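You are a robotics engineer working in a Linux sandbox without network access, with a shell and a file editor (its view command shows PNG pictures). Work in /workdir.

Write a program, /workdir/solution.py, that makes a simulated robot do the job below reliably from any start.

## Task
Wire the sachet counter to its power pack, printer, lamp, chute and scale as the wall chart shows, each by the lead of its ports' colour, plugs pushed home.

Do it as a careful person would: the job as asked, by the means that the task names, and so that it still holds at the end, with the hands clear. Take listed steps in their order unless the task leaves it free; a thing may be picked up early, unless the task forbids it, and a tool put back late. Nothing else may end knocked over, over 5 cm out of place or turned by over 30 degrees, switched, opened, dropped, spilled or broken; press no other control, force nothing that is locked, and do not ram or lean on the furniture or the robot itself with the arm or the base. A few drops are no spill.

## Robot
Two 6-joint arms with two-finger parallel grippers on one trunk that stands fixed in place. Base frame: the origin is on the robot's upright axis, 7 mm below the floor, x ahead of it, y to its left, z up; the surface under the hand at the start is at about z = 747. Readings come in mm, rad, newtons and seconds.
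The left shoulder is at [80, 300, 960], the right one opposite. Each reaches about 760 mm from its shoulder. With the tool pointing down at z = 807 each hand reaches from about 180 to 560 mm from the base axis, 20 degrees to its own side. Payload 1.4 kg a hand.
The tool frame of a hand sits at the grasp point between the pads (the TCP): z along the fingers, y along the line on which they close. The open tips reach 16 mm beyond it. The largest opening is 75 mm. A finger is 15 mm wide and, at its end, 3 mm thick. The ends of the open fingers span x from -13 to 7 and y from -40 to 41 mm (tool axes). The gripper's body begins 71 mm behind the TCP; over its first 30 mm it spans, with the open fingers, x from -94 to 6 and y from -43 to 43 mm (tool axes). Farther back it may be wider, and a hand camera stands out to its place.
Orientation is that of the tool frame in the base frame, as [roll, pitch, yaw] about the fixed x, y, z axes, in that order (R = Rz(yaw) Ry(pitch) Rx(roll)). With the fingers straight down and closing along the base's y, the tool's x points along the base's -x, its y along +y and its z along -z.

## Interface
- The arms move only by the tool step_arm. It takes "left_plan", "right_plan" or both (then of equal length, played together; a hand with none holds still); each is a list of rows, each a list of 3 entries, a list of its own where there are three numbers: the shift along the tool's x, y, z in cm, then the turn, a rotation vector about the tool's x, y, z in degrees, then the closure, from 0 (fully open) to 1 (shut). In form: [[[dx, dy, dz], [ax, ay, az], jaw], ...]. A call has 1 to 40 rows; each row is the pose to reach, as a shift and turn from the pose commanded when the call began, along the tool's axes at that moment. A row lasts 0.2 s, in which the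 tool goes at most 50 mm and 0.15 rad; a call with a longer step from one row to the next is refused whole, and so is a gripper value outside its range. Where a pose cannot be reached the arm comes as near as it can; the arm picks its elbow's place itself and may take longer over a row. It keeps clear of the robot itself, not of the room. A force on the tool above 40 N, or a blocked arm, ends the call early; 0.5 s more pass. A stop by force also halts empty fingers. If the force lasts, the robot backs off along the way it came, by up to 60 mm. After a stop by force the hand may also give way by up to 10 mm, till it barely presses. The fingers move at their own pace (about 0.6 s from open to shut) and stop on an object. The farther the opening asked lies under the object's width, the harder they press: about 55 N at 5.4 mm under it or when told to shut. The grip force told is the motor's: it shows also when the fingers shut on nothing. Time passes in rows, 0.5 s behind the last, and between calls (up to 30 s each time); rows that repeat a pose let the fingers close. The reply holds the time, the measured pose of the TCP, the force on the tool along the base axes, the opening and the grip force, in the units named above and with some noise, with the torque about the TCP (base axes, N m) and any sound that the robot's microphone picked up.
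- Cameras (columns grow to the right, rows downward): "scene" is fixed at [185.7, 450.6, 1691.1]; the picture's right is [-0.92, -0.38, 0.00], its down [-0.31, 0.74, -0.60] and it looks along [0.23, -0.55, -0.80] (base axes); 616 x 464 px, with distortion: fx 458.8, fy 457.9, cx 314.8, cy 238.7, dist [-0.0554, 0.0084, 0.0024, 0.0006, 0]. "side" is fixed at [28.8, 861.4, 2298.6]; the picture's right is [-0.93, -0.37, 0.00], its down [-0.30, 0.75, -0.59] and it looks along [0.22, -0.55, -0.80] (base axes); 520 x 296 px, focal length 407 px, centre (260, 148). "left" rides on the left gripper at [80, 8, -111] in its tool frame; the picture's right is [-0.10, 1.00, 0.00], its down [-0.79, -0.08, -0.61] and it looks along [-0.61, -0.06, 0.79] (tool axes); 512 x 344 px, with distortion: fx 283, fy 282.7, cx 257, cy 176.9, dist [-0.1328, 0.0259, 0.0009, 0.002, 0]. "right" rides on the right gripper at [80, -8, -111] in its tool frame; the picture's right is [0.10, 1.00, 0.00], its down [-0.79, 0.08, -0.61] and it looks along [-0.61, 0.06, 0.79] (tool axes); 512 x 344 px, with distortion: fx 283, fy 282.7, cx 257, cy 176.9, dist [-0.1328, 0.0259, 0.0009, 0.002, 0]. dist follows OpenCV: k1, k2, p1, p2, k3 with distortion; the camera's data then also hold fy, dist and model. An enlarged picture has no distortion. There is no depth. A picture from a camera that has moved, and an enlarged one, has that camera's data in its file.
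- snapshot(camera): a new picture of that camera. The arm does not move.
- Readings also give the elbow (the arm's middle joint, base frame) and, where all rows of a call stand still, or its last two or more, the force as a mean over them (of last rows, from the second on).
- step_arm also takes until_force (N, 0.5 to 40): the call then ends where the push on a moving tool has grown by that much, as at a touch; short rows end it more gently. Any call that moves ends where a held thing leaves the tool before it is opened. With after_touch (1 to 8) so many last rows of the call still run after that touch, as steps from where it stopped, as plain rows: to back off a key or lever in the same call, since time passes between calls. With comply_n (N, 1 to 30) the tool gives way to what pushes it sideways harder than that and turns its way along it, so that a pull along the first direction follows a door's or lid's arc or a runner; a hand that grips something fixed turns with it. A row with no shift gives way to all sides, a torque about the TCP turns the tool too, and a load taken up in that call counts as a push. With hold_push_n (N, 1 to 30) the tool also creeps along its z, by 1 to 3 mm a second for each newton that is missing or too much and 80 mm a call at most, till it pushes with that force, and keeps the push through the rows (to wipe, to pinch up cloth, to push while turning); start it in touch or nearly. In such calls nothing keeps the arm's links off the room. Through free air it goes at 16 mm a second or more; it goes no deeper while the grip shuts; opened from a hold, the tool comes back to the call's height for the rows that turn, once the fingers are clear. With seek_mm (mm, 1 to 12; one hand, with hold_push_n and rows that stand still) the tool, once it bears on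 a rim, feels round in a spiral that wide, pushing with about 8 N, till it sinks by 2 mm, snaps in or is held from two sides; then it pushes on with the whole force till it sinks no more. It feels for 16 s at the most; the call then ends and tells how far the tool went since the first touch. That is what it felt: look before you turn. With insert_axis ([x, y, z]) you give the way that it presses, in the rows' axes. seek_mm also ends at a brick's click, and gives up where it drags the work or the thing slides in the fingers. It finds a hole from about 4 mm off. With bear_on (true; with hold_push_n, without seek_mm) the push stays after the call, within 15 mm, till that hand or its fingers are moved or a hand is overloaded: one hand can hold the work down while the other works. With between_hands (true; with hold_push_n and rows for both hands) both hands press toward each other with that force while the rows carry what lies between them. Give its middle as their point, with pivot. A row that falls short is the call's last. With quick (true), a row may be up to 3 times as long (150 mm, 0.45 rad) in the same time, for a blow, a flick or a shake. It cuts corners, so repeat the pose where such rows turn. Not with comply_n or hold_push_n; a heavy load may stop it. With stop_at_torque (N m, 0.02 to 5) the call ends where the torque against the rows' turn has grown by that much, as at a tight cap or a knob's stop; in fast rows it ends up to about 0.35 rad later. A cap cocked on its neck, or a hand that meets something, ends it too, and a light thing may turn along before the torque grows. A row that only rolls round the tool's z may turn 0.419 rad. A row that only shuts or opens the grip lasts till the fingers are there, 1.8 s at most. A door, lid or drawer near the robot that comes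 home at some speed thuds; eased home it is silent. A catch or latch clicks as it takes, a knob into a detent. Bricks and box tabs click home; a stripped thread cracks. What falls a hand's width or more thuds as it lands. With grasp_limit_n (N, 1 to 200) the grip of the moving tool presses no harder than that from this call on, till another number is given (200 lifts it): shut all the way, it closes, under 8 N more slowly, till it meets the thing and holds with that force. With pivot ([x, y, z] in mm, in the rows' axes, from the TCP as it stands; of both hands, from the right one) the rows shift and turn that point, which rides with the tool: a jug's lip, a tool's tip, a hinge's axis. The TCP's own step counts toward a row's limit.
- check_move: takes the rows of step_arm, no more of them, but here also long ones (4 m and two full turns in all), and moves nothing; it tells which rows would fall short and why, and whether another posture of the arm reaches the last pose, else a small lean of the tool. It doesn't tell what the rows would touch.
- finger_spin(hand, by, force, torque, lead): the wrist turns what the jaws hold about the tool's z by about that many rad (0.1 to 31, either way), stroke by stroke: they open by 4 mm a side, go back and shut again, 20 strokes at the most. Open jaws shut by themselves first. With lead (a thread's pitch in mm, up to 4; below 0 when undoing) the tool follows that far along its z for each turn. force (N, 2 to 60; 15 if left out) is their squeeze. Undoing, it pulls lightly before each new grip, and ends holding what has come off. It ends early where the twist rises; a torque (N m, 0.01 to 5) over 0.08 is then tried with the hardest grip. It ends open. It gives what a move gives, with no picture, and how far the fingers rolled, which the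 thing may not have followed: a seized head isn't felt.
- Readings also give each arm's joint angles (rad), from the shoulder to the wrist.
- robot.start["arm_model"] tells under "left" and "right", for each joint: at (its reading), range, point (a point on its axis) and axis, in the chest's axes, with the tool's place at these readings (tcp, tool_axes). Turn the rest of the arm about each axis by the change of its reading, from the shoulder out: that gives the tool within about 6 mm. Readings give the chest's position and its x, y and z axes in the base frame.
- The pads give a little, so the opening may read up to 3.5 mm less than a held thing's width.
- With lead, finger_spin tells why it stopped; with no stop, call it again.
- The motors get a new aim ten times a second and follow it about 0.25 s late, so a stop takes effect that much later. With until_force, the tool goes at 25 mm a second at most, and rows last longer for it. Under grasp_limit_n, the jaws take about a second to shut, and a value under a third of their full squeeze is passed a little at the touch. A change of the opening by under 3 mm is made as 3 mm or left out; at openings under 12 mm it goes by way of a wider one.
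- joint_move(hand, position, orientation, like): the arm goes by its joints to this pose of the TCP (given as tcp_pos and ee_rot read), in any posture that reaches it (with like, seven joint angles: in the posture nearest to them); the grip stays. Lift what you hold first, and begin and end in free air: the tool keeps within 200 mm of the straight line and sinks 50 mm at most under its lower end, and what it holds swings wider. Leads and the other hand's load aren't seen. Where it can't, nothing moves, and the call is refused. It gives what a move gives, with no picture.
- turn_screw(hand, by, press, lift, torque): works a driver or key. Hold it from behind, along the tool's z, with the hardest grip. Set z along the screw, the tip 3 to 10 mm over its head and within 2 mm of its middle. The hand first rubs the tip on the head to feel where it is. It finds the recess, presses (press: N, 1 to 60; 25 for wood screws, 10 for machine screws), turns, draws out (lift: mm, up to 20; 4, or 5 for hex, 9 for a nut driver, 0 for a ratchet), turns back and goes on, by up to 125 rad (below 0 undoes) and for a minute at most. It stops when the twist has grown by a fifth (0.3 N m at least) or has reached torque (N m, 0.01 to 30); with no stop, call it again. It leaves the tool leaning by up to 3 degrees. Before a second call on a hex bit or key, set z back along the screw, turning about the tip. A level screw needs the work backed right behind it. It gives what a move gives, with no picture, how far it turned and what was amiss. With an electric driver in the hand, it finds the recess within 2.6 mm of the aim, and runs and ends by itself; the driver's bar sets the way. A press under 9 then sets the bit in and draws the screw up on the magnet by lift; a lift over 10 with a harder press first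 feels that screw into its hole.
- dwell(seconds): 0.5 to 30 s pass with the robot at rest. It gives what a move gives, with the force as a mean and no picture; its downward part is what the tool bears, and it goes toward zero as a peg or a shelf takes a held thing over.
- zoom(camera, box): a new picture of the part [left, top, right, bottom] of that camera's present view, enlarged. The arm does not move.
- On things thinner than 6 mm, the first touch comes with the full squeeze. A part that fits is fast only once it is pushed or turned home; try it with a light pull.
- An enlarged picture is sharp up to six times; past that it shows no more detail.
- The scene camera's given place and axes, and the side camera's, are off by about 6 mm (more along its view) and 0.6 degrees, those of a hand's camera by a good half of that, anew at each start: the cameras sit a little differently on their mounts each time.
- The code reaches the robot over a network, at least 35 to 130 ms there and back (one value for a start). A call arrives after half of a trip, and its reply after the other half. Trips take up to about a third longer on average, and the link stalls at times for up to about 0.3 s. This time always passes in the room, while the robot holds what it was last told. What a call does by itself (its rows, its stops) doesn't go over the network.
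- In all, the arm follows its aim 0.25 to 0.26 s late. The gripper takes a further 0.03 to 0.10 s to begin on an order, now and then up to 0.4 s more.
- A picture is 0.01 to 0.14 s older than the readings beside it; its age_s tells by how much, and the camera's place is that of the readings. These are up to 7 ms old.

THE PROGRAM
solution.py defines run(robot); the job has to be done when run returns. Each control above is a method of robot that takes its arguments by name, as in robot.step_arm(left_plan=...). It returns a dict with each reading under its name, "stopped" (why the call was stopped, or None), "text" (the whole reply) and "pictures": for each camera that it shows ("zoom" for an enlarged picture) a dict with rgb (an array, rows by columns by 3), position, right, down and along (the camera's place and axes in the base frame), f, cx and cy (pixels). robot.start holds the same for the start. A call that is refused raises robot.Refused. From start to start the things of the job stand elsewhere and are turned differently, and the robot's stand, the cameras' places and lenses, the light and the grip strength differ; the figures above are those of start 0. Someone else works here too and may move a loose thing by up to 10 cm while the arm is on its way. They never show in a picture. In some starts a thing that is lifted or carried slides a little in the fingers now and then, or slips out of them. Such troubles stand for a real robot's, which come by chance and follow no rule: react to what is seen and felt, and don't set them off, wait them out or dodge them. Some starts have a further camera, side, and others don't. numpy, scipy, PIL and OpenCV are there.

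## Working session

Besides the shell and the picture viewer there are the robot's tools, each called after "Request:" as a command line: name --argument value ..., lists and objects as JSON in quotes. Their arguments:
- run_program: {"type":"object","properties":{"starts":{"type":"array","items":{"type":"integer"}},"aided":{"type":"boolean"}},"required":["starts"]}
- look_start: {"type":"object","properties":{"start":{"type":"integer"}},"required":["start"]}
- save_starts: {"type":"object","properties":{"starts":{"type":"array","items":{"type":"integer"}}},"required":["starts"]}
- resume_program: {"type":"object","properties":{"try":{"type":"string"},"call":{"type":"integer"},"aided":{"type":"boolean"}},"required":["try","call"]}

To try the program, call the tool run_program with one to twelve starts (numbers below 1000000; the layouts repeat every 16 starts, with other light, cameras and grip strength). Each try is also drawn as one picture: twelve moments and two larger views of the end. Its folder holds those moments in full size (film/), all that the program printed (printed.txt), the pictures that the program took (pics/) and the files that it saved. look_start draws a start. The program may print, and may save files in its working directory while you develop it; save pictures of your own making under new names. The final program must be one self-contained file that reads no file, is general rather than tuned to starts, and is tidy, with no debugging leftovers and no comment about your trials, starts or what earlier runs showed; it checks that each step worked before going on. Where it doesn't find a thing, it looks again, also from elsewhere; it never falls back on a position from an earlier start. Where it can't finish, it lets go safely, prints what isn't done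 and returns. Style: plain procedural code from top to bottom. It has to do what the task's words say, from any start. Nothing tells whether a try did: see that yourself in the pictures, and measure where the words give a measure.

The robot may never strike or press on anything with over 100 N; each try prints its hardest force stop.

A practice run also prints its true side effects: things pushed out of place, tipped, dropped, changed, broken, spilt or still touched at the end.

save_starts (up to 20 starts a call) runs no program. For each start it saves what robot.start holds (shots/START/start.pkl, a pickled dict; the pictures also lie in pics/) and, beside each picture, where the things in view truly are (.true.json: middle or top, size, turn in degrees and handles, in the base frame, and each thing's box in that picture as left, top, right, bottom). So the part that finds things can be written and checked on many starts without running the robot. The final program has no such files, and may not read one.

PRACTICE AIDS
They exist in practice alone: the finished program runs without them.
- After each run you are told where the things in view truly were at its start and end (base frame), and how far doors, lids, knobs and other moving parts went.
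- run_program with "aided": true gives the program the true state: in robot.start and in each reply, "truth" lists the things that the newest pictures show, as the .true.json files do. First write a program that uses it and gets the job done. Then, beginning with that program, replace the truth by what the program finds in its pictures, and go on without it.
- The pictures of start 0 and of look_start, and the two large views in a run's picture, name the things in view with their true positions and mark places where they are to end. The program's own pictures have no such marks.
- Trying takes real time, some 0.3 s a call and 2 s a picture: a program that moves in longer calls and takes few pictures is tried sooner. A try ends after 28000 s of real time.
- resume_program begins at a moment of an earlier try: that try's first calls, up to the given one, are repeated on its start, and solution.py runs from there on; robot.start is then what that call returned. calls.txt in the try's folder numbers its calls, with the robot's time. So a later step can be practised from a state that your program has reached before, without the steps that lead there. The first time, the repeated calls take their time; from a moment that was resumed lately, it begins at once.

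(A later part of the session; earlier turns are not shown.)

```bash
cd /workdir; ls; ls src runs; cat src/a_base.py
```

```text
lib.py
mont.py
pics
poses.pkl
runs
shots
solution.py
src
start0
t1.py
t10.py
t11.py
t2.py
t3.py
t4.py
t5.py
t6.py
t7.py
t8.py
t9.py
tab.py
v
views.pkl
runs:
002_start1
003_start0
004_start0
005_start2
005_start21
007_start0
007_start27
007_start44
007_start5
007_start61
007_start7
008_start0
008_start10
008_start5

src:
a_base.py
b_cal.py
c_plan.py
dev.py
e1.py
e2.py
e3.py
e4.py
kin0.py
mot0.py
vis0.py
"""Wires the sachet counter to its five devices, each by the lead of its ports' colour.

Lengths are in mm. Most poses are given in the bench frame: its origin is the counter's middle
port, x points into the devices, y to the left and z up. The joint readings are some degrees
off, so both arms are first calibrated against the port plates, and every grasp and every
insertion is then guided by the hand's own camera.
"""
import itertools

import cv2
import numpy as np
from scipy.optimize import least_squares
from scipy.spatial.transform import Rotation
from scipy.special import ndtr

# The robot.
SIDE = {"left": 1.0, "right": -1.0}
UPPER_ARM, FOREARM, WRIST_LINK, FOREARM_BEND = 264.0, 252.24, 74.0, 0.24017
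WRIST = np.array([-44.0, 0.0, -166.3])
JOINT_MIN = np.array([-2.583, -1.535, 0.45, -1.535, 0.035, -2.059])
JOINT_MAX = np.array([3.019, 2.059, 3.054, 1.535, 3.106, 2.059])
FRICTION = np.array([0.0045, 0.013, 0.011, 0.012, 0.009, 0.008])  # lag of each joint, rad
OPEN = 75.0
FINGER_TIP = (6.0, 1.85, 15.6)  # x, y beyond the pad, z
FINGER = [(16, -5, 3), (-3, -26, 8), (-30, -58, 20), (-50, -94, 28), (-65, -94, 28)]  # z, x, thickness
TRUNK_FRONT, TRUNK_MIDDLE, TRUNK_HALF = 115.0, 868.0, 30.0  # the shelf that carries the arms
WIDE = (40, 0, 472, 290)

# The devices.
COLOURS = ["black", "white", "yellow", "red", "blue"]  # the chart's order, left to right on the counter
PORT_PITCH = 50.0
PLATE = 14.35  # half the side of a port's plate
HOLE = {"black": (3.7, 3.7, 3.7), "white": (7.0, 3.15, 0.3), "yellow": (2.6, 2.6, 2.6),
        "red": (2.6, 2.6, 2.6), "blue": (6.8, 5.0, 0.3)}  # half width, half height, corner radius
HUE = {"yellow": 47, "red": 2, "blue": 222}
TABLE = -37.0

# The plugs, in a frame at the middle of the body with x towards the pin.
BODY, BOOT, RADIUS = 14.0, 10.0, 6.5
PIN = {"black": 10.0, "white": 9.0, "yellow": 14.0, "red": 14.0, "blue": 13.0}
WIDTH = {"black": 13.0, "white": 17.0, "yellow": 13.0, "red": 13.0, "blue": 17.0}

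# The calibration vector: the bench's yaw and place, each port's y and, for each hand, six
# joint offsets, the turn of its camera and the play of its first joint.
PORT_Y = 4
HAND_AT = {"left": 14, "right": 24}
PRIOR = np.r_[0.5, [200.0] * 3, [0.01] * 5, [4.0] * 5, ([0.04] * 6 + [0.004] * 3 + [0.002]) * 2]

S = {}  # what is known about this run


class Trouble(Exception):
    """A step did not work."""


# ---------------------------------------------------------------- geometry

def turn(axis, angle):
    c, s = np.cos(angle), np.sin(angle)
    return np.array({"x": [[1, 0, 0], [0, c, -s], [0, s, c]],
                     "y": [[c, 0, s], [0, 1, 0], [-s, 0, c]],
                     "z": [[c, -s, 0], [s, c, 0], [0, 0, 1]]}[axis])


def pose(rotation, place):
    T = np.eye(4)
    T[:3, :3], T[:3, 3] = rotation, place
    return T


def inv(T):
    return pose(T[:3, :3].T, -T[:3, :3].T @ T[:3, 3])


def apply(T, points):
    return np.asarray(points) @ T[:3, :3].T + T[:3, 3]


def nudge(T, step):
    """T turned about its own origin by step[:3] and shifted by step[3:]."""
    return pose(cv2.Rodrigues(np.array(step[:3], float))[0] @ T[:3, :3], T[:3, 3] + step[3:])


def gap(T, start):
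    """The nudge that takes start to T."""
    return np.r_[Rotation.from_matrix(T[:3, :3] @ start[:3, :3].T).as_rotvec(), T[:3, 3] - start[:3, 3]]


def shifted(T, x=0.0, y=0.0, z=0.0):
    return pose(T[:3, :3], T[:3, 3] + [x, y, z])


def tool(heading, pitch, place):
    """A tool pose; pitch is the forward lean of the fingers from straight down. Degrees."""
    return pose(turn("z", np.radians(heading)) @ turn("y", np.pi - np.radians(pitch)), place)


def wrap(degrees):
    return (degrees + 180) % 360 - 180


def box_distance(y, z, half_y, half_z, radius):
    u, v = np.abs(y) - half_y + radius, np.abs(z) - half_z + radius
    return np.hypot(np.maximum(u, 0), np.maximum(v, 0)) + np.minimum(np.maximum(u, v), 0) - radius


# ---------------------------------------------------------------- the arms

def forward(hand, q):
    s = SIDE[hand]
    swing = turn("z", -s * q[0])
    angles = np.array([q[1], q[1] + q[2] - FOREARM_BEND, q[1] + q[2] + q[3]])
    links = np.array([UPPER_ARM, FOREARM, WRIST_LINK])
    wrist = swing @ [20 + links @ np.sin(angles), 0, links @ np.cos(angles)]
    R = swing @ turn("y", angles[2]) @ turn("x", -s * (q[4] - np.pi / 2)) @ turn("z", -s * q[5])
    return pose(R, wrist + [60, 300 * s, 960] - R @ WRIST)


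def inverse(hand, T):
    """The joint angles for a base-frame pose; beyond the reach, the elbow comes out straight."""
    s = SIDE[hand]
    wrist = apply(T, WRIST) - [60, 300 * s, 960]
    swing = np.arctan2(wrist[1], wrist[0])
    R = turn("z", -swing) @ T[:3, :3]
    lean = np.arctan2(R[0, 2], R[2, 2]) % (2 * np.pi)
    x = np.hypot(wrist[0], wrist[1]) - 20 - WRIST_LINK * np.sin(lean)
    z = wrist[2] - WRIST_LINK * np.cos(lean)
    bend = np.arccos(np.clip((x * x + z * z - UPPER_ARM ** 2 - FOREARM ** 2) / (2 * UPPER_ARM * FOREARM), -1, 1))
    upper = np.arctan2(x, z) - np.arctan2(FOREARM * np.sin(bend), UPPER_ARM + FOREARM * np.cos(bend))
    return np.array([-s * swing, upper, bend + FOREARM_BEND, lean - upper - bend - FOREARM_BEND,
                     np.pi / 2 + s * np.arcsin(R[1, 2]), -s * np.arctan2(R[1, 0], R[1, 1])])


def joint_room(q):
    return min((q - JOINT_MIN).min(), (JOINT_MAX - q).min())


def read_pose(hand):
    reply = S["reply"]
    return pose(Rotation.from_euler("xyz", reply[hand + "_ee_rot"]).as_matrix(), reply[hand + "_tcp_pos"])


def read_joints(hand):
    return inverse(hand, read_pose(hand))


def bench_in_base(cal):
    return pose(turn("z", cal[0]), cal[1:4])


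def true_pose(hand, q, cal=None, slack=0.0):
    """Where the tool is in the bench frame when the joints read q."""
    cal = S["cal"] if cal is None else cal
    own = cal[HAND_AT[hand]:]
    q = q + own[:6]
    q[0] -= own[9] * slack
    return inv(bench_in_base(cal)) @ forward(hand, q)


def joints_for(hand, T):
    """The readings at which the tool is at the bench-frame pose T."""
    return inverse(hand, bench_in_base(S["cal"]) @ T) - S["cal"][HAND_AT[hand]:][:6]


def here(hand):
    return true_pose(hand, read_joints(hand), slack=S["slack"][hand])


def camera_mount(hand, cal=None):
    """The camera in the tool frame."""
    own = (S["cal"] if cal is None else cal)[HAND_AT[hand]:]
    R, tip = cv2.Rodrigues(own[6:9].copy())[0], np.array([FINGER_TIP[0], 0, FINGER_TIP[2]])
    return pose(R, tip - R @ tip) @ S["mount"][hand]


def take_reply(reply):
    before = {hand: read_joints(hand)[0] for hand in SIDE}
    S["reply"] = reply
    for hand in SIDE:
        moved = read_joints(hand)[0] - before[hand]
        S["slack"][hand] = np.clip(S["slack"][hand] + moved / 0.003, -1, 1)
    dev_reply(reply)  # DEV


def play(hand, path, **options):
    """Sends the arm through a list of joint aims; tells whether it went through them all."""
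    for first in range(0, len(path), 20):
        part, start = path[first:first + 20], inv(forward(hand, S["aim"][hand]))
        steps = [gap(start @ forward(hand, q), np.eye(4)) for q in part]
        rows = [[list(x[3:] / 10), list(np.degrees(x[:3])), 1 - S["opening"][hand] / OPEN] for x in steps]
        take_reply(S["robot"].step_arm(**{hand + "_plan": rows}, **options))
        S["aim"][hand] = part[-1]
        if S["reply"]["stopped"] or "out of reach" in S["reply"]["text"]:
            S["aim"][hand] = read_joints(hand)
            return False
    return True


def between(hand, q0, q1, mm=25.0, rad=0.11):
    """Rows from q0 to q1, straight in the joints."""
    count = 1
    while True:
        path = [q0 + (q1 - q0) * k / count for k in range(count + 1)]
        poses = [forward(hand, q) for q in path]
        steps = np.array([gap(b, a) for a, b in zip(poses, poses[1:])])
        excess = max(np.linalg.norm(steps[:, 3:], axis=1).max() / mm, np.linalg.norm(steps[:, :3], axis=1).max() / rad)
        if excess <= 1:
            return path[1:]
        count = int(count * excess) + 1


def straight(hand, start, goal, mm=25.0, rad=0.11):
    """Rows along a straight line between two bench-frame poses."""
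    step = gap(goal, start)
    count = int(max(np.linalg.norm(step[3:]) / mm, np.linalg.norm(step[:3]) / rad)) + 1
    return [joints_for(hand, nudge(start, step * k / count)) for k in range(1, count + 1)]


def glide(hand, goal, mm=25.0):
    path = straight(hand, true_pose(hand, S["aim"][hand]), goal, mm)
    if min(joint_room(q) for q in path) < 0 or not play(hand, path):
        raise Trouble("the %s arm did not get through" % hand)


def settle(hand, goal, within=0.8, tries=5):
    """Brings the fingertips to a nearby pose, making up for the friction in the joints."""
    wanted = joints_for(hand, goal)
    for _ in range(tries):
        q = read_joints(hand)
        miss = apply(goal, [0, 0, 14]) - apply(here(hand), [0, 0, 14])
        if np.linalg.norm(miss) < within:
            break
        error, lag = wanted - joints_for(hand, here(hand)), S["aim"][hand] - q
        lead = np.sign(error) * np.clip(lag * np.sign(error), 0.8 * FRICTION, 2.5 * FRICTION)
        aim = np.where(np.abs(error) > 0.1 * FRICTION, q + error + lead, S["aim"][hand])
        if not play(hand, between(hand, S["aim"][hand], aim, 15.0)):
            raise Trouble("the %s arm was stopped" % hand)


def set_fingers(hand, opening):
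    S["opening"][hand] = opening
    play(hand, [S["aim"][hand]] * 2)
    return S["reply"][hand + "_width"]
```

```bash
cd /workdir; cat src/b_cal.py
```

```text
# ---------------------------------------------------------------- pictures

def project(view, camera, points):
    local = (np.asarray(points) - camera[:3, 3]) @ camera[:3, :3]
    return view["centre"] + view["f"] * local[..., :2] / np.maximum(local[..., 2:], 1.0)


def sample(image, pixels):
    pixels = np.clip(pixels, -1e4, 1e4).astype(np.float32)
    if pixels.ndim == 2:
        return cv2.remap(image, pixels[None], None, cv2.INTER_LINEAR)[0]
    return cv2.remap(image, pixels, None, cv2.INTER_LINEAR)


def disc(radius):
    return cv2.getStructuringElement(cv2.MORPH_ELLIPSE, (2 * int(radius) + 1,) * 2)


def cover(view, camera, solids, margin):
    """A mask of the pixels that lie within margin of any of these convex solids."""
    mask = np.zeros(view["image"].shape[:2], np.uint8)
    for points in solids:
        depth = (np.asarray(points) - camera[:3, 3]) @ camera[:3, 2]
        if depth.min() > 10:
            hull = cv2.convexHull(np.round(project(view, camera, points)).astype(np.int32))
            cv2.fillConvexPoly(mask, hull, 1)
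            cv2.polylines(mask, [hull], True, 1, 1 + int(2 * margin * view["f"] / depth.mean()))
    return mask


def finger_solids(opening):
    solids = [[[x, s * (opening / 2 + y), z] for z, front, thick in pair for x in (front, 6.5) for y in (0, thick)]
              for s in (-1, 1) for pair in zip(FINGER, FINGER[1:])]
    return solids + [list(itertools.product((-94, 6.5), (-45, 45), (-64, -100)))]


def look(hand, box=WIDE):
    """A picture from the hand's camera, with the camera's place in the bench frame."""
    picture = S["robot"].zoom(camera=hand, box=[int(edge) for edge in box])["pictures"]["zoom"]
    dev_picture(hand, picture)  # DEV
    return make_view(hand, picture)


def given_camera(picture):
    u, _, vt = np.linalg.svd(np.array([picture["right"], picture["down"], picture["along"]]).T)
    return pose(u @ vt, picture["position"])


def make_view(hand, picture):
    view = {"hand": hand, "image": picture["rgb"].astype(np.float32), "f": picture["f"],
            "centre": np.array([picture["cx"], picture["cy"]]), "slack": S["slack"][hand],
            "q": inverse(hand, given_camera(picture) @ inv(S["given mount"][hand]))}
    view["camera"] = view_camera(view, S["cal"])
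    fingers = cover(view, camera_mount(hand), finger_solids(S["reply"][hand + "_width"]), 1.2)
    view["free"] = (1 - fingers).astype(np.float32)
    return view


def view_camera(view, cal):
    return true_pose(view["hand"], view["q"], cal, view["slack"]) @ camera_mount(view["hand"], cal)


def look_at(hand, point, reach):
    """An enlarged picture that shows at least reach mm around a bench-frame point."""
    lens = S["lens"][hand]
    local = apply(inv(here(hand) @ camera_mount(hand)), point)
    ray = local[:2] / max(local[2], 1.0)
    middle = np.array([lens["cx"], lens["cy"]]) + lens["f"] * ray * (1 + lens["dist"][0] * min(ray @ ray, 1.0))
    size = np.array(lens["rgb"].shape[1::-1])
    half = size * min(0.5, lens["f"] * reach / max(local[2], 1.0) / size[1])
    middle = np.clip(middle, half, size - half)
    return look(hand, np.r_[middle - half, middle + half])


def colourness(image, colour):
    """A measure that is higher on things of this colour than around them."""
    r, g, b = np.moveaxis(image + 8, -1, 0)
    mean = (r + g + b) / 3
    if colour == "white":
        return np.log(np.minimum(np.minimum(r, g), b))
    if colour == "black":
        return -np.log(np.maximum(np.maximum(r, g), b))
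    return {"red": r - g, "blue": b - (r + 2 * g) / 3, "yellow": np.minimum(r, g) - b}[colour] / mean


# ---------------------------------------------------------------- calibration

def find_finger_tips(view, brightness, mount, opening):
    y, z = np.meshgrid(np.arange(-20, 20, 0.125), np.arange(-32, 28, 0.125))
    ky, kz = np.meshgrid(np.arange(-40, 41) * 0.125, np.arange(-40, 41) * 0.125)
    inside = ((np.abs(ky) < 0.5) & (kz < -0.9)).astype(np.uint8)
    outside = ((np.abs(np.hypot(ky, kz + 1) - 3.2) < 0.3) & (kz > -1.5)).astype(np.uint8)
    tips = []
    for s in (-1, 1):
        grid = np.dstack([0 * y + FINGER_TIP[0], s * (opening / 2 + FINGER_TIP[1] + y), FINGER_TIP[2] + z])
        pixels = project(view, mount, grid)
        patch = cv2.GaussianBlur(sample(brightness, pixels), (0, 0), 1.2)
        light, dark = cv2.erode(patch, outside, borderValue=0), cv2.dilate(patch, inside, borderValue=255)
        at = np.unravel_index(np.argmax(light - dark), patch.shape)
        if light[at] < 1.3 * dark[at]:
            return None
        tip = (np.abs(y - y[at]) < 2.5) & (np.abs(z - z[at]) < 2.2) & (patch < (light[at] + dark[at]) / 2)
        end = np.nonzero(tip.sum(1) >= 5)[0].max()
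        tips.append(pixels[end, round(np.nonzero(tip[end - 5:end])[1].mean())])
    return np.array(tips)


def calibrate_mount(hand):
    """Finds how the camera sits on the hand from where it sees the open fingertips."""
    given, pictures = S["given mount"][hand], []
    S["opening"][hand] = OPEN
    for y, pitch in ((300, 5), (220, 0), (260, 50), (330, 60), (180, 10)):
        goal = inverse(hand, tool(0, pitch, [280 + pitch, y * SIDE[hand], 950 + pitch]))
        play(hand, between(hand, S["aim"][hand], goal) + [goal])
        view = look(hand, (130, 62, 382, 232))
        pictures.append(view["image"].max(2) / np.percentile(view["image"], 80) * 120)
        opening = S["reply"][hand + "_width"]
        tips = find_finger_tips(view, np.max(pictures, 0), given, opening) if len(pictures) > 1 else None
        if tips is not None:
            points = [[FINGER_TIP[0], s * (opening / 2 + FINGER_TIP[1]), FINGER_TIP[2]] for s in (-1, 1)]
            fit = least_squares(lambda x: np.r_[3 * (project(view, nudge(given, x), points) - tips).ravel(),
                                                x / [0.004, 0.004, 0.004, 4, 4, 4]], np.zeros(6), x_scale="jac")
            dev_print("mount", hand, fit.x, fit.cost)  # DEV
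            if fit.cost < 15:
                S["mount"][hand] = nudge(given, fit.x)
                return
    raise Trouble("the %s camera does not show its fingertips" % hand)


def port_place(port, cal=None):
    """Ports 0 to 4 are the counter's, 5 to 9 those of the devices, both in the order of COLOURS."""
    return np.array([0.0, (S["cal"] if cal is None else cal)[PORT_Y + port], 0.0])


def match_plate(view, camera, place, colour, blur):
    """Compares the picture with a port's plate. Gives the normal equations for the camera's nudge."""
    sight = place - camera[:3, 3]
    depth = sight @ camera[:3, 2]
    if depth < 30 or sight[0] < 0.4 * np.linalg.norm(sight):
        return None
    pixel = depth / view["f"]
    step = max(0.3, 0.6 * pixel, 0.4 * blur)
    count = int((PLATE + 2.2 + blur) / step)
    y, z = np.meshgrid(np.arange(-count, count + 1) * step, np.arange(-count, count + 1) * step)
    points = place + np.dstack([0 * y, y, z])
    pixels = project(view, camera, points)
    seen = sample(view["free"], pixels) > 0.99
    if seen.mean() < 0.2:
        return None
    patch = sample(view["image"], pixels)
    if blur:
        share = cv2.GaussianBlur(seen.astype(np.float32), (0, 0), blur / step)
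        patch = cv2.GaussianBlur(patch * seen[..., None], (0, 0), blur / step) / np.maximum(share, 1e-3)[..., None]
    soft = np.sqrt(blur ** 2 + (0.9 * pixel) ** 2 + 0.2 ** 2)
    rim, hole = box_distance(y, z, PLATE, PLATE, 1.6) / soft, box_distance(y, z, *HOLE[colour]) / soft
    thin = min(1, 0.3 / soft)
    shapes = np.dstack([ndtr(-rim), thin * np.exp(-rim ** 2 / 2), ndtr(-hole), thin * np.exp(-hole ** 2 / 2)])
    along_z, along_y = (part[seen] for part in np.gradient(shapes, step, axis=(0, 1)))
    basis = np.dstack([shapes, 1 + 0 * y, y / 100, z / 100])[seen]
    patch, rays, weight = patch[seen], points[seen] - camera[:3, 3], np.ones(seen.sum())
    for _ in range(3):
        ridge = np.diag([1, 1, 1, 1, 0, 1, 1]) * 2e-4 * len(basis)
        solver = np.linalg.inv(basis.T @ (basis * weight[:, None]) + ridge) @ (basis.T * weight)
        paints = solver @ patch
        rest = patch - basis @ paints
        error = np.linalg.norm(rest, axis=1)
        scale = max(3 * np.median(error), 0.15 * np.linalg.norm(paints[:4], axis=1).max(), 1.0)
        weight = 1 / (1 + (error / scale) ** 2) ** 2
    H, b = np.zeros((6, 6)), np.zeros(6)
    for channel in range(3):
        gy, gz = along_y @ paints[:4, channel], along_z @ paints[:4, channel]
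        slope = np.c_[-(gy * rays[:, 1] + gz * rays[:, 2]) / rays[:, 0], gy, gz]
        J = np.c_[np.cross(rays, slope), slope]
        J -= basis @ (solver @ J)
        H += J.T @ (J * weight[:, None])
        b += J.T @ (weight * rest[:, channel])
    signal = (basis[:, :4] @ paints[:4]).var(0).sum()
    noise = (weight * error ** 2).sum() / weight.sum()
    trust = step ** 2 / ((noise + 4) * 12 * soft ** 2)
    trust /= 1 + trust * (H[4, 4] + H[5, 5]) / 2 * (0.08 + 0.1 * pixel) ** 2
    return {"H": H * trust, "b": b * trust, "quality": signal / (signal + np.mean(error ** 2)),
            "seen": seen.mean(), "paint": paints[0] + paints[4]}


def find_counter(view):
    """The camera's rough place in the bench frame, from the counter's three coloured plates."""
    hsv = cv2.cvtColor(cv2.GaussianBlur(view["image"], (0, 0), 0.8) / 255, cv2.COLOR_RGB2HSV)
    blobs = []
    for hue in HUE.values():
        mask = (np.abs(wrap(hsv[..., 0] - hue)) < 22) & (hsv[..., 1] > 0.42) & (view["free"] > 0)
        outlines = cv2.findContours(mask.astype(np.uint8), cv2.RETR_EXTERNAL, cv2.CHAIN_APPROX_NONE)[0]
        solid = [cv2.moments(o) for o in outlines if cv2.contourArea(o) > max(50, 0.85 * cv2.contourArea(cv2.convexHull(o)))]
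        blobs.append([(m["m10"] / m["m00"], m["m01"] / m["m00"], np.sqrt(m["m00"])) for m in solid])
    best, best_camera = 3.0, None
    for trio in map(np.array, itertools.product(*blobs)):
        pixels, spacing = trio[:, :2], np.linalg.norm(trio[0, :2] - trio[2, :2]) / 2
        if np.linalg.norm(pixels[1] - pixels.mean(0)) > 0.1 * spacing or not 1.3 < spacing / trio[1, 2] < 2.5:
            continue
        ray = np.r_[(pixels[0] - view["centre"]), view["f"]] * PORT_PITCH / spacing
        guess = pose(view["camera"][:3, :3], -view["camera"][:3, :3] @ ray)
        places, spread = [port_place(port) for port in (2, 3, 4)], np.array([0.1, 0.05, 0.2, 100, 100, 100])
        fit = least_squares(lambda x: np.r_[3 * (project(view, nudge(guess, x), places) - pixels).ravel(), x / spread],
                            np.zeros(6), x_scale="jac")
        camera = nudge(guess, fit.x)
        for blur in (3, 2, 2, 1, 1, 0):
            plates = [match_plate(view, camera, port_place(port), COLOURS[port], blur) for port in range(blur > 1, 5)]
            plates = [plate for plate in plates if plate]
            H = np.diag(spread ** -2) + sum(plate["H"] for plate in plates)
            camera = nudge(camera, np.linalg.solve(H, sum(plate["b"] for plate in plates) - gap(camera, guess) / spread ** 2))
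        quality = sum(plate["quality"] for plate in plates)
        if quality > best:
            best, best_camera = quality, camera
    return best_camera


def camera_slopes(view, cal):
    """How the view's camera moves with each entry of the calibration."""
    camera, slopes = view_camera(view, cal), np.zeros((6, len(cal)))
    for entry in [*range(4), *range(HAND_AT[view["hand"]], HAND_AT[view["hand"]] + 10)]:
        slopes[:, entry] = gap(view_camera(view, cal + 1e-5 * np.eye(len(cal))[entry]), camera) / 1e-5
    return slopes


def learn_camera(view, camera):
    """Takes a roughly known place of the camera into the calibration."""
    cal, noise = S["cal"], np.diag([0.01, 0.01, 0.01, 3.0, 3.0, 3.0]) ** 2
    for _ in range(4):
        J = camera_slopes(view, cal)
        gain = S["doubt"] @ J.T @ np.linalg.inv(J @ S["doubt"] @ J.T + noise)
        cal = S["cal"] + gain @ (gap(camera, view_camera(view, cal)) + J @ (cal - S["cal"]))
    S["cal"], S["doubt"] = cal, S["doubt"] - gain @ J @ S["doubt"]
    view["camera"] = camera


def aim_at_plates(view, ports, reach=22):
    """Turns the view's camera so that the coloured plates fall roughly where they are seen."""
    y, z = np.meshgrid(np.arange(-reach - 19.0, reach + 20), np.arange(-reach - 19.0, reach + 20))
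    total, used = np.zeros(y.shape), []
    for port in ports:
        pixels = project(view, view["camera"], port_place(port) + np.dstack([0 * y, y, z]))
        if COLOURS[port % 5] in HUE and sample(view["free"], pixels).mean() > 0.7:
            patch = np.clip(colourness(sample(view["image"], pixels), COLOURS[port % 5]), 0.2, 0.7)
            total += cv2.blur(patch, (27, 27)) - cv2.blur(patch, (39, 39))
            used.append(port_place(port))
    if used:
        row, column = np.unravel_index(np.argmax(total[19:-19, 19:-19]), (2 * reach + 1,) * 2)
        wanted = np.mean(used, 0) - view["camera"][:3, 3]
        seen = wanted + [0, column - reach, row - reach]
        view["camera"] = nudge(view["camera"], np.r_[np.cross(seen, wanted) / (wanted @ wanted), 0, 0, 0])


def learn_plates(view):
    """Fits the view to the plates found so far and takes the result into the calibration."""
    size = len(PRIOR)
    prior = np.diag(np.r_[np.zeros(size), np.array([0.002, 0.004, 0.002, 0.5, 0.5, 0.7]) ** -2])
    prior[:size, :size] = np.linalg.inv(S["doubt"])
    J = np.c_[camera_slopes(view, S["cal"]), np.eye(6)]
    expected, camera, change = view_camera(view, S["cal"]), view["camera"], np.zeros(size + 6)
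    for blur in (4, 3, 2, 1, 0, 0):
        H, b, good = prior.copy(), np.zeros(size + 6), 0
        for port in S["found"]:
            plate = match_plate(view, camera, port_place(port, S["cal"] + change[:size]), COLOURS[port % 5], blur)
            if plate and plate["seen"] > 0.5 and plate["quality"] > (0.3 if blur else 0.65) and (port % 5 or blur < 3):
                A, now = J.copy(), gap(camera, expected)
                A[4, PORT_Y + port] -= 1
                now[4] -= change[PORT_Y + port]
                H += A.T @ plate["H"] @ A
                b += A.T @ (plate["b"] + plate["H"] @ now)
                good += 1
        change = np.linalg.solve(H, b)
        camera = nudge(expected, J @ change)
    dev_print("learn", view["hand"], good, round(change @ prior @ change, 1), J @ change * [57, 57, 57, 1, 1, 1])  # DEV
    if good < 2 or change @ prior @ change > 60:
        return False
    S["cal"], S["doubt"] = S["cal"] + change[:size], np.linalg.inv(H)[:size, :size]
    view["camera"] = camera
    return True


def find_device_ports(view):
    """Looks along the row, on both sides of the counter, for the plates that are still missing."""
    ys = np.arange(-520.0, 521.0)
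    y, z = np.meshgrid(ys, np.arange(-18.0, 19.0))
    pixels = project(view, view["camera"], np.dstack([0 * y, y, z]))
    strip, free = sample(view["image"], pixels), sample(view["free"], pixels)
    usable = (cv2.blur(free, (37, 37))[18] > 0.97) & (np.abs(ys) > 2.7 * PORT_PITCH)
    usable &= np.abs(ys - view["camera"][1, 3]) < -0.9 * view["camera"][0, 3]
    for port in sorted(set(range(5, 10)) - set(S["found"])):
        colour = COLOURS[port - 5]
        measure = colourness(strip, colour)
        score = np.where(usable, (cv2.blur(measure, (27, 27)) - cv2.blur(measure, (37, 37)))[18], -1)
        if colour == "white":
            score = np.where(usable, (cv2.blur(measure, (23, 15)) - cv2.blur(measure, (13, 5)))[18], -1)
        for _ in range(3):
            if score.max() <= 0:
                break
            place = np.array([0, ys[np.argmax(score)], 0])
            score[np.abs(ys - place[1]) < 15] = -1
            for blur in (2, 1, 1, 0, 0):
                plate = match_plate(view, view["camera"], place, colour, blur)
                if not plate:
                    break
                place[1:] -= np.linalg.solve(plate["H"][4:, 4:] + 0.1 * np.eye(2), plate["b"][4:])
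            if plate and plate["quality"] > 0.75 and abs(place[2]) < 3 and name_colour(plate["paint"]) == colour:
                S["cal"][PORT_Y + port] = place[1]
                S["found"].append(port)
                dev_print("port", colour, place, plate["quality"])  # DEV
                break


def name_colour(rgb):
    hue, saturation, value = cv2.cvtColor(np.float32(np.clip(rgb, 1, 255) / 255)[None, None], cv2.COLOR_RGB2HSV)[0, 0]
    if saturation > 0.45 and value > 0.15:
        return min(HUE, key=lambda colour: abs(wrap(hue - HUE[colour])))
    return "white" if value > 0.35 else "black"


def calibrate_arm(hand):
    """Finds the counter, then looks at the row of ports from many sides."""
    s = SIDE[hand]
    S["opening"][hand] = 10.0
    for y, heading, pitch in ((90, 0, 45), (60, -25, 45), (160, 15, 45), (0, 0, 38), (120, -10, 52)):
        goal = inverse(hand, tool(heading * s, pitch, [330, y * s, 930]))
        play(hand, between(hand, S["aim"][hand], goal) + [goal])
        view = look(hand)
        camera = find_counter(view)
        if camera is not None:
            learn_camera(view, camera)
            if learn_plates(view):
                break
    else:
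        raise Trouble("the %s camera does not find the counter" % hand)
    find_device_ports(view)
    tour = [(-130, -60, 90, 0, 40), (-75, -70, 50, 0, 52), (-130, -90, 75, 40, 40), (-130, 30, 75, 35, 30),
            (-75, 70, 50, 0, 52), (-130, 150, 75, -40, 45), (-130, 200, 80, 0, 45), (-75, 240, 50, 0, 52),
            (-130, 200, 75, 35, 45), (-140, 310, 90, -30, 30), (-130, 290, 80, 0, 45)]
    for x, y, z, heading, pitch in tour:
        goal = tool(heading * s, pitch, [x, y * s, z])
        if room_at(hand, goal, 10.0) < 8:
            continue
        travel(hand, goal)
        view = look(hand)
        aim_at_plates(view, S["found"])
        if learn_plates(view):
            find_device_ports(view)
```

```bash
cd /workdir; cat src/c_plan.py src/dev.py src/e4.py; cat mont.py
```

```text
# ---------------------------------------------------------------- moving about

def hand_points(hand, opening):
    """Balls (x, y, z, radius) in the tool frame that outline the hand, its camera and its wrist."""
    balls = [[x, s * (opening / 2 + thick), z, 0] for z, front, thick in FINGER for x in (front, 6.5) for s in (-1, 1)]
    balls += [[x, y, z, 0] for x in (-94, 6.5) for y in (-44, 44) for z in (-70, -100)]
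    return np.array(balls + [[87, 8 * SIDE[hand], -120, 18], [*WRIST, 36]])


def clearance(hand, q, opening):
    """The least distance of the hand from the devices, the wall and the robot's own trunk."""
    balls = hand_points(hand, opening)
    T = forward(hand, q + S["cal"][HAND_AT[hand]:][:6])
    link = turn("z", -SIDE[hand] * q[0]) @ turn("y", q[1] + q[2] + q[3])
    motors = apply(T, WRIST) + np.array([[-62, 0, 0], [0, 0, -WRIST_LINK]]) @ link.T
    points, radius = np.r_[apply(T, balls[:, :3]), motors], np.r_[balls[:, 3], 36, 42]
    trunk = np.maximum(points[:, 0] - TRUNK_FRONT, np.abs(points[:, 2] - TRUNK_MIDDLE) - TRUNK_HALF)
    x, y, z = apply(inv(bench_in_base(S["cal"])), points).T
    ports = [port_place(port)[1] for port in S["found"]]
    devices = np.maximum(-x, z - 220)
    room = min((devices - radius).min(), (trunk - radius).min())
    if len(ports) == 10:
        weights = np.max([-40 - x, max(ports) + 42 - y, z - TABLE - 70], axis=0)
        room = min(room, (weights - radius).min(), (y - min(ports) + 175 - radius).min())
    return room


def room_at(hand, T, opening):
    """The clearance at a pose, in mm; the room left to the joints' ends counts at 200 mm a radian."""
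    q = joints_for(hand, T)
    room = 200 * joint_room(q)
    return room if room < 0 else min(room, clearance(hand, q, opening))


def lowest(hand, T):
    balls = hand_points(hand, 20.0)
    return (apply(T, balls[:, :3])[:, 2] - balls[:, 3]).min()


def find_way(hand, q0, q1, opening, floor):
    """Rows from q0 to q1 that keep the hand clear and above floor, or None."""
    start, goal = true_pose(hand, q0), true_pose(hand, q1)
    need = min(15, clearance(hand, q0, opening) - 1, clearance(hand, q1, opening) - 1)
    floor = min(floor, lowest(hand, start) - 3, lowest(hand, goal) - 3)
    swept = between(hand, q0, q1, 22.0, 0.1)
    shares = np.arange(1, len(swept) + 1) / len(swept)
    for bow in ([0, 0, 0], None, [0, 0, 35], [-35, 0, 0], [-35, 0, 35], [35, 0, 0], [-70, 0, 35], [0, 0, 80], [70, 0, 0]):
        path = swept
        if bow is not None:
            places = [start[:3, 3] * (1 - t) + goal[:3, 3] * t + np.sin(np.pi * t) * np.array(bow) for t in shares]
            path = [joints_for(hand, pose(true_pose(hand, q)[:3, :3], place)) for q, place in zip(swept, places)]
        if all(joint_room(q) > 0.01 and clearance(hand, q, opening) > need and lowest(hand, true_pose(hand, q)) > floor
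               for q in path):
            return [q for a, b in zip([q0] + path, path) for q in between(hand, a, b, 35.0, 0.14)]
    return None


def travel(hand, goal, floor=20.0):
    path = find_way(hand, S["aim"][hand], joints_for(hand, goal), max(S["opening"][hand], 17.0), floor)
    if path is None:
        raise Trouble("no clear way for the %s arm" % hand)
    if not play(hand, path + path[-1:]):
        raise Trouble("the %s arm was stopped on its way" % hand)


def park_joints(hand):
    return inverse(hand, tool(0, 25, [270, 345 * SIDE[hand], 1060]))


def park(hand):
    if np.abs(S["aim"][hand] - park_joints(hand)).max() > 0.05:
        travel(hand, true_pose(hand, park_joints(hand)))


def get_ready(robot):
    """Draws both arms back from the work and calibrates them."""
    S.clear()
    S.update(robot=robot, reply=robot.start, found=list(range(5)), doubt=np.diag(PRIOR ** 2), cal=np.zeros(len(PRIOR)),
             slack=dict.fromkeys(SIDE, 0.0), opening=dict.fromkeys(SIDE, OPEN))
    S["cal"][PORT_Y:PORT_Y + 5] = PORT_PITCH * np.arange(2, -3, -1)
    S["lens"] = {hand: robot.start["pictures"][hand] for hand in SIDE}
    S["given mount"] = {hand: inv(read_pose(hand)) @ given_camera(S["lens"][hand]) for hand in SIDE}
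    S["mount"] = dict(S["given mount"])
    S["aim"] = {hand: read_joints(hand) for hand in SIDE}
    for hand in SIDE:
        start = read_pose(hand)
        back = inverse(hand, shifted(start, x=min(0, 290 - start[0, 3]), z=np.clip(980 - start[2, 3], -10, 80)))
        play(hand, between(hand, S["aim"][hand], back) + between(hand, back, park_joints(hand)))
        parked = forward(hand, park_joints(hand))
        take_reply(robot.joint_move(hand=hand, position=list(parked[:3, 3]),
                                    orientation=list(Rotation.from_matrix(parked[:3, :3]).as_euler("xyz"))))
        S["aim"][hand] = park_joints(hand)
    for hand in SIDE:
        calibrate_mount(hand)
        calibrate_arm(hand)
        park(hand)
    dev_print("cal", S["cal"][:14], np.degrees(S["cal"][14:24]), np.degrees(S["cal"][24:]))  # DEV


import pickle, time, os
np.set_printoptions(precision=2, suppress=True, linewidth=200, legacy="1.25")
DEV = {"n": 0, "log": None}
def dev_print(*a):
    if DEV["log"] is None: DEV["log"] = open("log.txt", "a")
    print("[%s|%d]" % (S["reply"].get("t"), DEV["n"]), *[round(float(x), 2) if isinstance(x, (float, np.floating)) else x for x in a], file=DEV["log"], flush=True)
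def dev_state():
    return {k: v for k, v in S.items() if k not in ("robot", "lens", "map")}
def dev_reply(r):
    DEV["n"] += 1
    extra = [l for l in r["text"].split("\n") if not l.startswith(("left_", "right_", "t:", "chest", "left joints", "right joints", "stops so far", "hardest"))]
    if extra: dev_print("   >>", extra)
    with open("replies.pkl", "ab") as f: pickle.dump((DEV["n"], dict(S["aim"]), {k: v for k, v in r.items() if k not in ("pictures", "text")}), f)
def dev_picture(hand, picture):
    DEV["n"] += 1
    st = dev_state(); st["reply"] = {k: v for k, v in S["reply"].items() if k not in ("pictures", "text")}
    with open("shots.pkl", "ab") as f: pickle.dump((DEV["n"], hand, {k: v for k, v in picture.items() if k != "rgb"}, st), f)
def dev_truth(colour, near=None):
    ts = [t for t in S["reply"].get("truth") or [] if t["name"] == colour + " plug"]
    out = []
    for t in ts:
        heading = t["yaw"] + 90 - np.degrees(S["cal"][0])
        p = apply(inv(bench_in_base(S["cal"])), t["centre"]) - (PIN[colour] - BOOT) / 2 * np.array([np.cos(np.radians(heading)), np.sin(np.radians(heading)), 0])
        out.append(np.r_[p, wrap(heading), t["tilt"]])
    if near is not None and out: return min(out, key=lambda o: np.linalg.norm(o[:2] - near[:2]))
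    return out
def dev_save(name, rgb):
    os.makedirs("dbg", exist_ok=True)
    cv2.imwrite("dbg/%04d_%s.jpg" % (DEV["n"], name), np.clip(rgb, 0, 255).astype(np.uint8)[:, :, ::-1], [cv2.IMWRITE_JPEG_QUALITY, 92])
def run(robot):
    get_ready(robot)
    for hand in SIDE:
        s=SIDE[hand]; S["opening"][hand]=0.0
        for x,y,z,hd,pi in [(290,330,960,0,0),(390,330,960,0,0),(380,130,960,-15,0),(290,130,960,-15,0)]:
            g=inv(bench_in_base(S["cal"]))@tool(hd*s,pi,[x,y*s,z])
            g[0,3]=min(g[0,3],-165)
            dev_print('room',room_at(hand,g,0),joints_for(hand,g))
            if room_at(hand,g,0)>5:
                travel(hand,g); look(hand,(0,0,512,344)); dev_print([dev_truth(c) for c in COLOURS])
        park(hand)
    dev_print('self-collision probe')
    for hand in ['left']:
      for hd,pi,y,z in [(0,50,300,760),(0,50,150,790),(0,0,150,760),(-90,50,100,760),(-90,0,100,760),(0,20,300,830),(0,50,300,850),(70,0,300,760),(-140,0,100,760)]:
        A=tool(hd,pi,[380,y,z]); start=inv(forward(hand,S['aim'][hand]))
        Ts=[shifted(A,x=-10*k) for k in range(24)]
        rows=[[list(x[3:]/10),list(np.degrees(x[:3])),0.7] for x in [gap(start@T,np.eye(4)) for T in Ts]]
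        r=robot.check_move(left_plan=rows)
        dev_print(hd,pi,y,z,r['text'][:260])
        dev_print([int(clearance(hand,inverse(hand,T),20)) for T in Ts])
import sys,cv2,numpy as np,glob,os
def mont(files,out,cols=3,w=512,rot=True,h=None):
    ims=[]
    for f in files:
        im=cv2.imread(f) if isinstance(f,str) else f
        if rot and isinstance(f,str) and im.shape[1]==512: im=im[::-1,::-1]
        hh=h or int(w*346/512)
        s=min(w/im.shape[1],hh/im.shape[0])
        im=cv2.resize(im,None,fx=s,fy=s,interpolation=cv2.INTER_AREA if s<1 else cv2.INTER_CUBIC)
        c=np.zeros((hh,w,3),np.uint8); c[:min(hh,im.shape[0]),:min(w,im.shape[1])]=im[:hh,:w]
        if isinstance(f,str): cv2.putText(c,os.path.basename(f)[:-4],(4,14),0,0.5,(0,255,255),1)
        ims.append(c)
    while len(ims)%cols: ims.append(ims[0]*0)
    cv2.imwrite(out,np.vstack([np.hstack(ims[i:i+cols]) for i in range(0,len(ims),cols)]))
if __name__=='__main__':
    mont(sys.argv[3:],'v/m.png',int(sys.argv[1]),int(sys.argv[2]))
```

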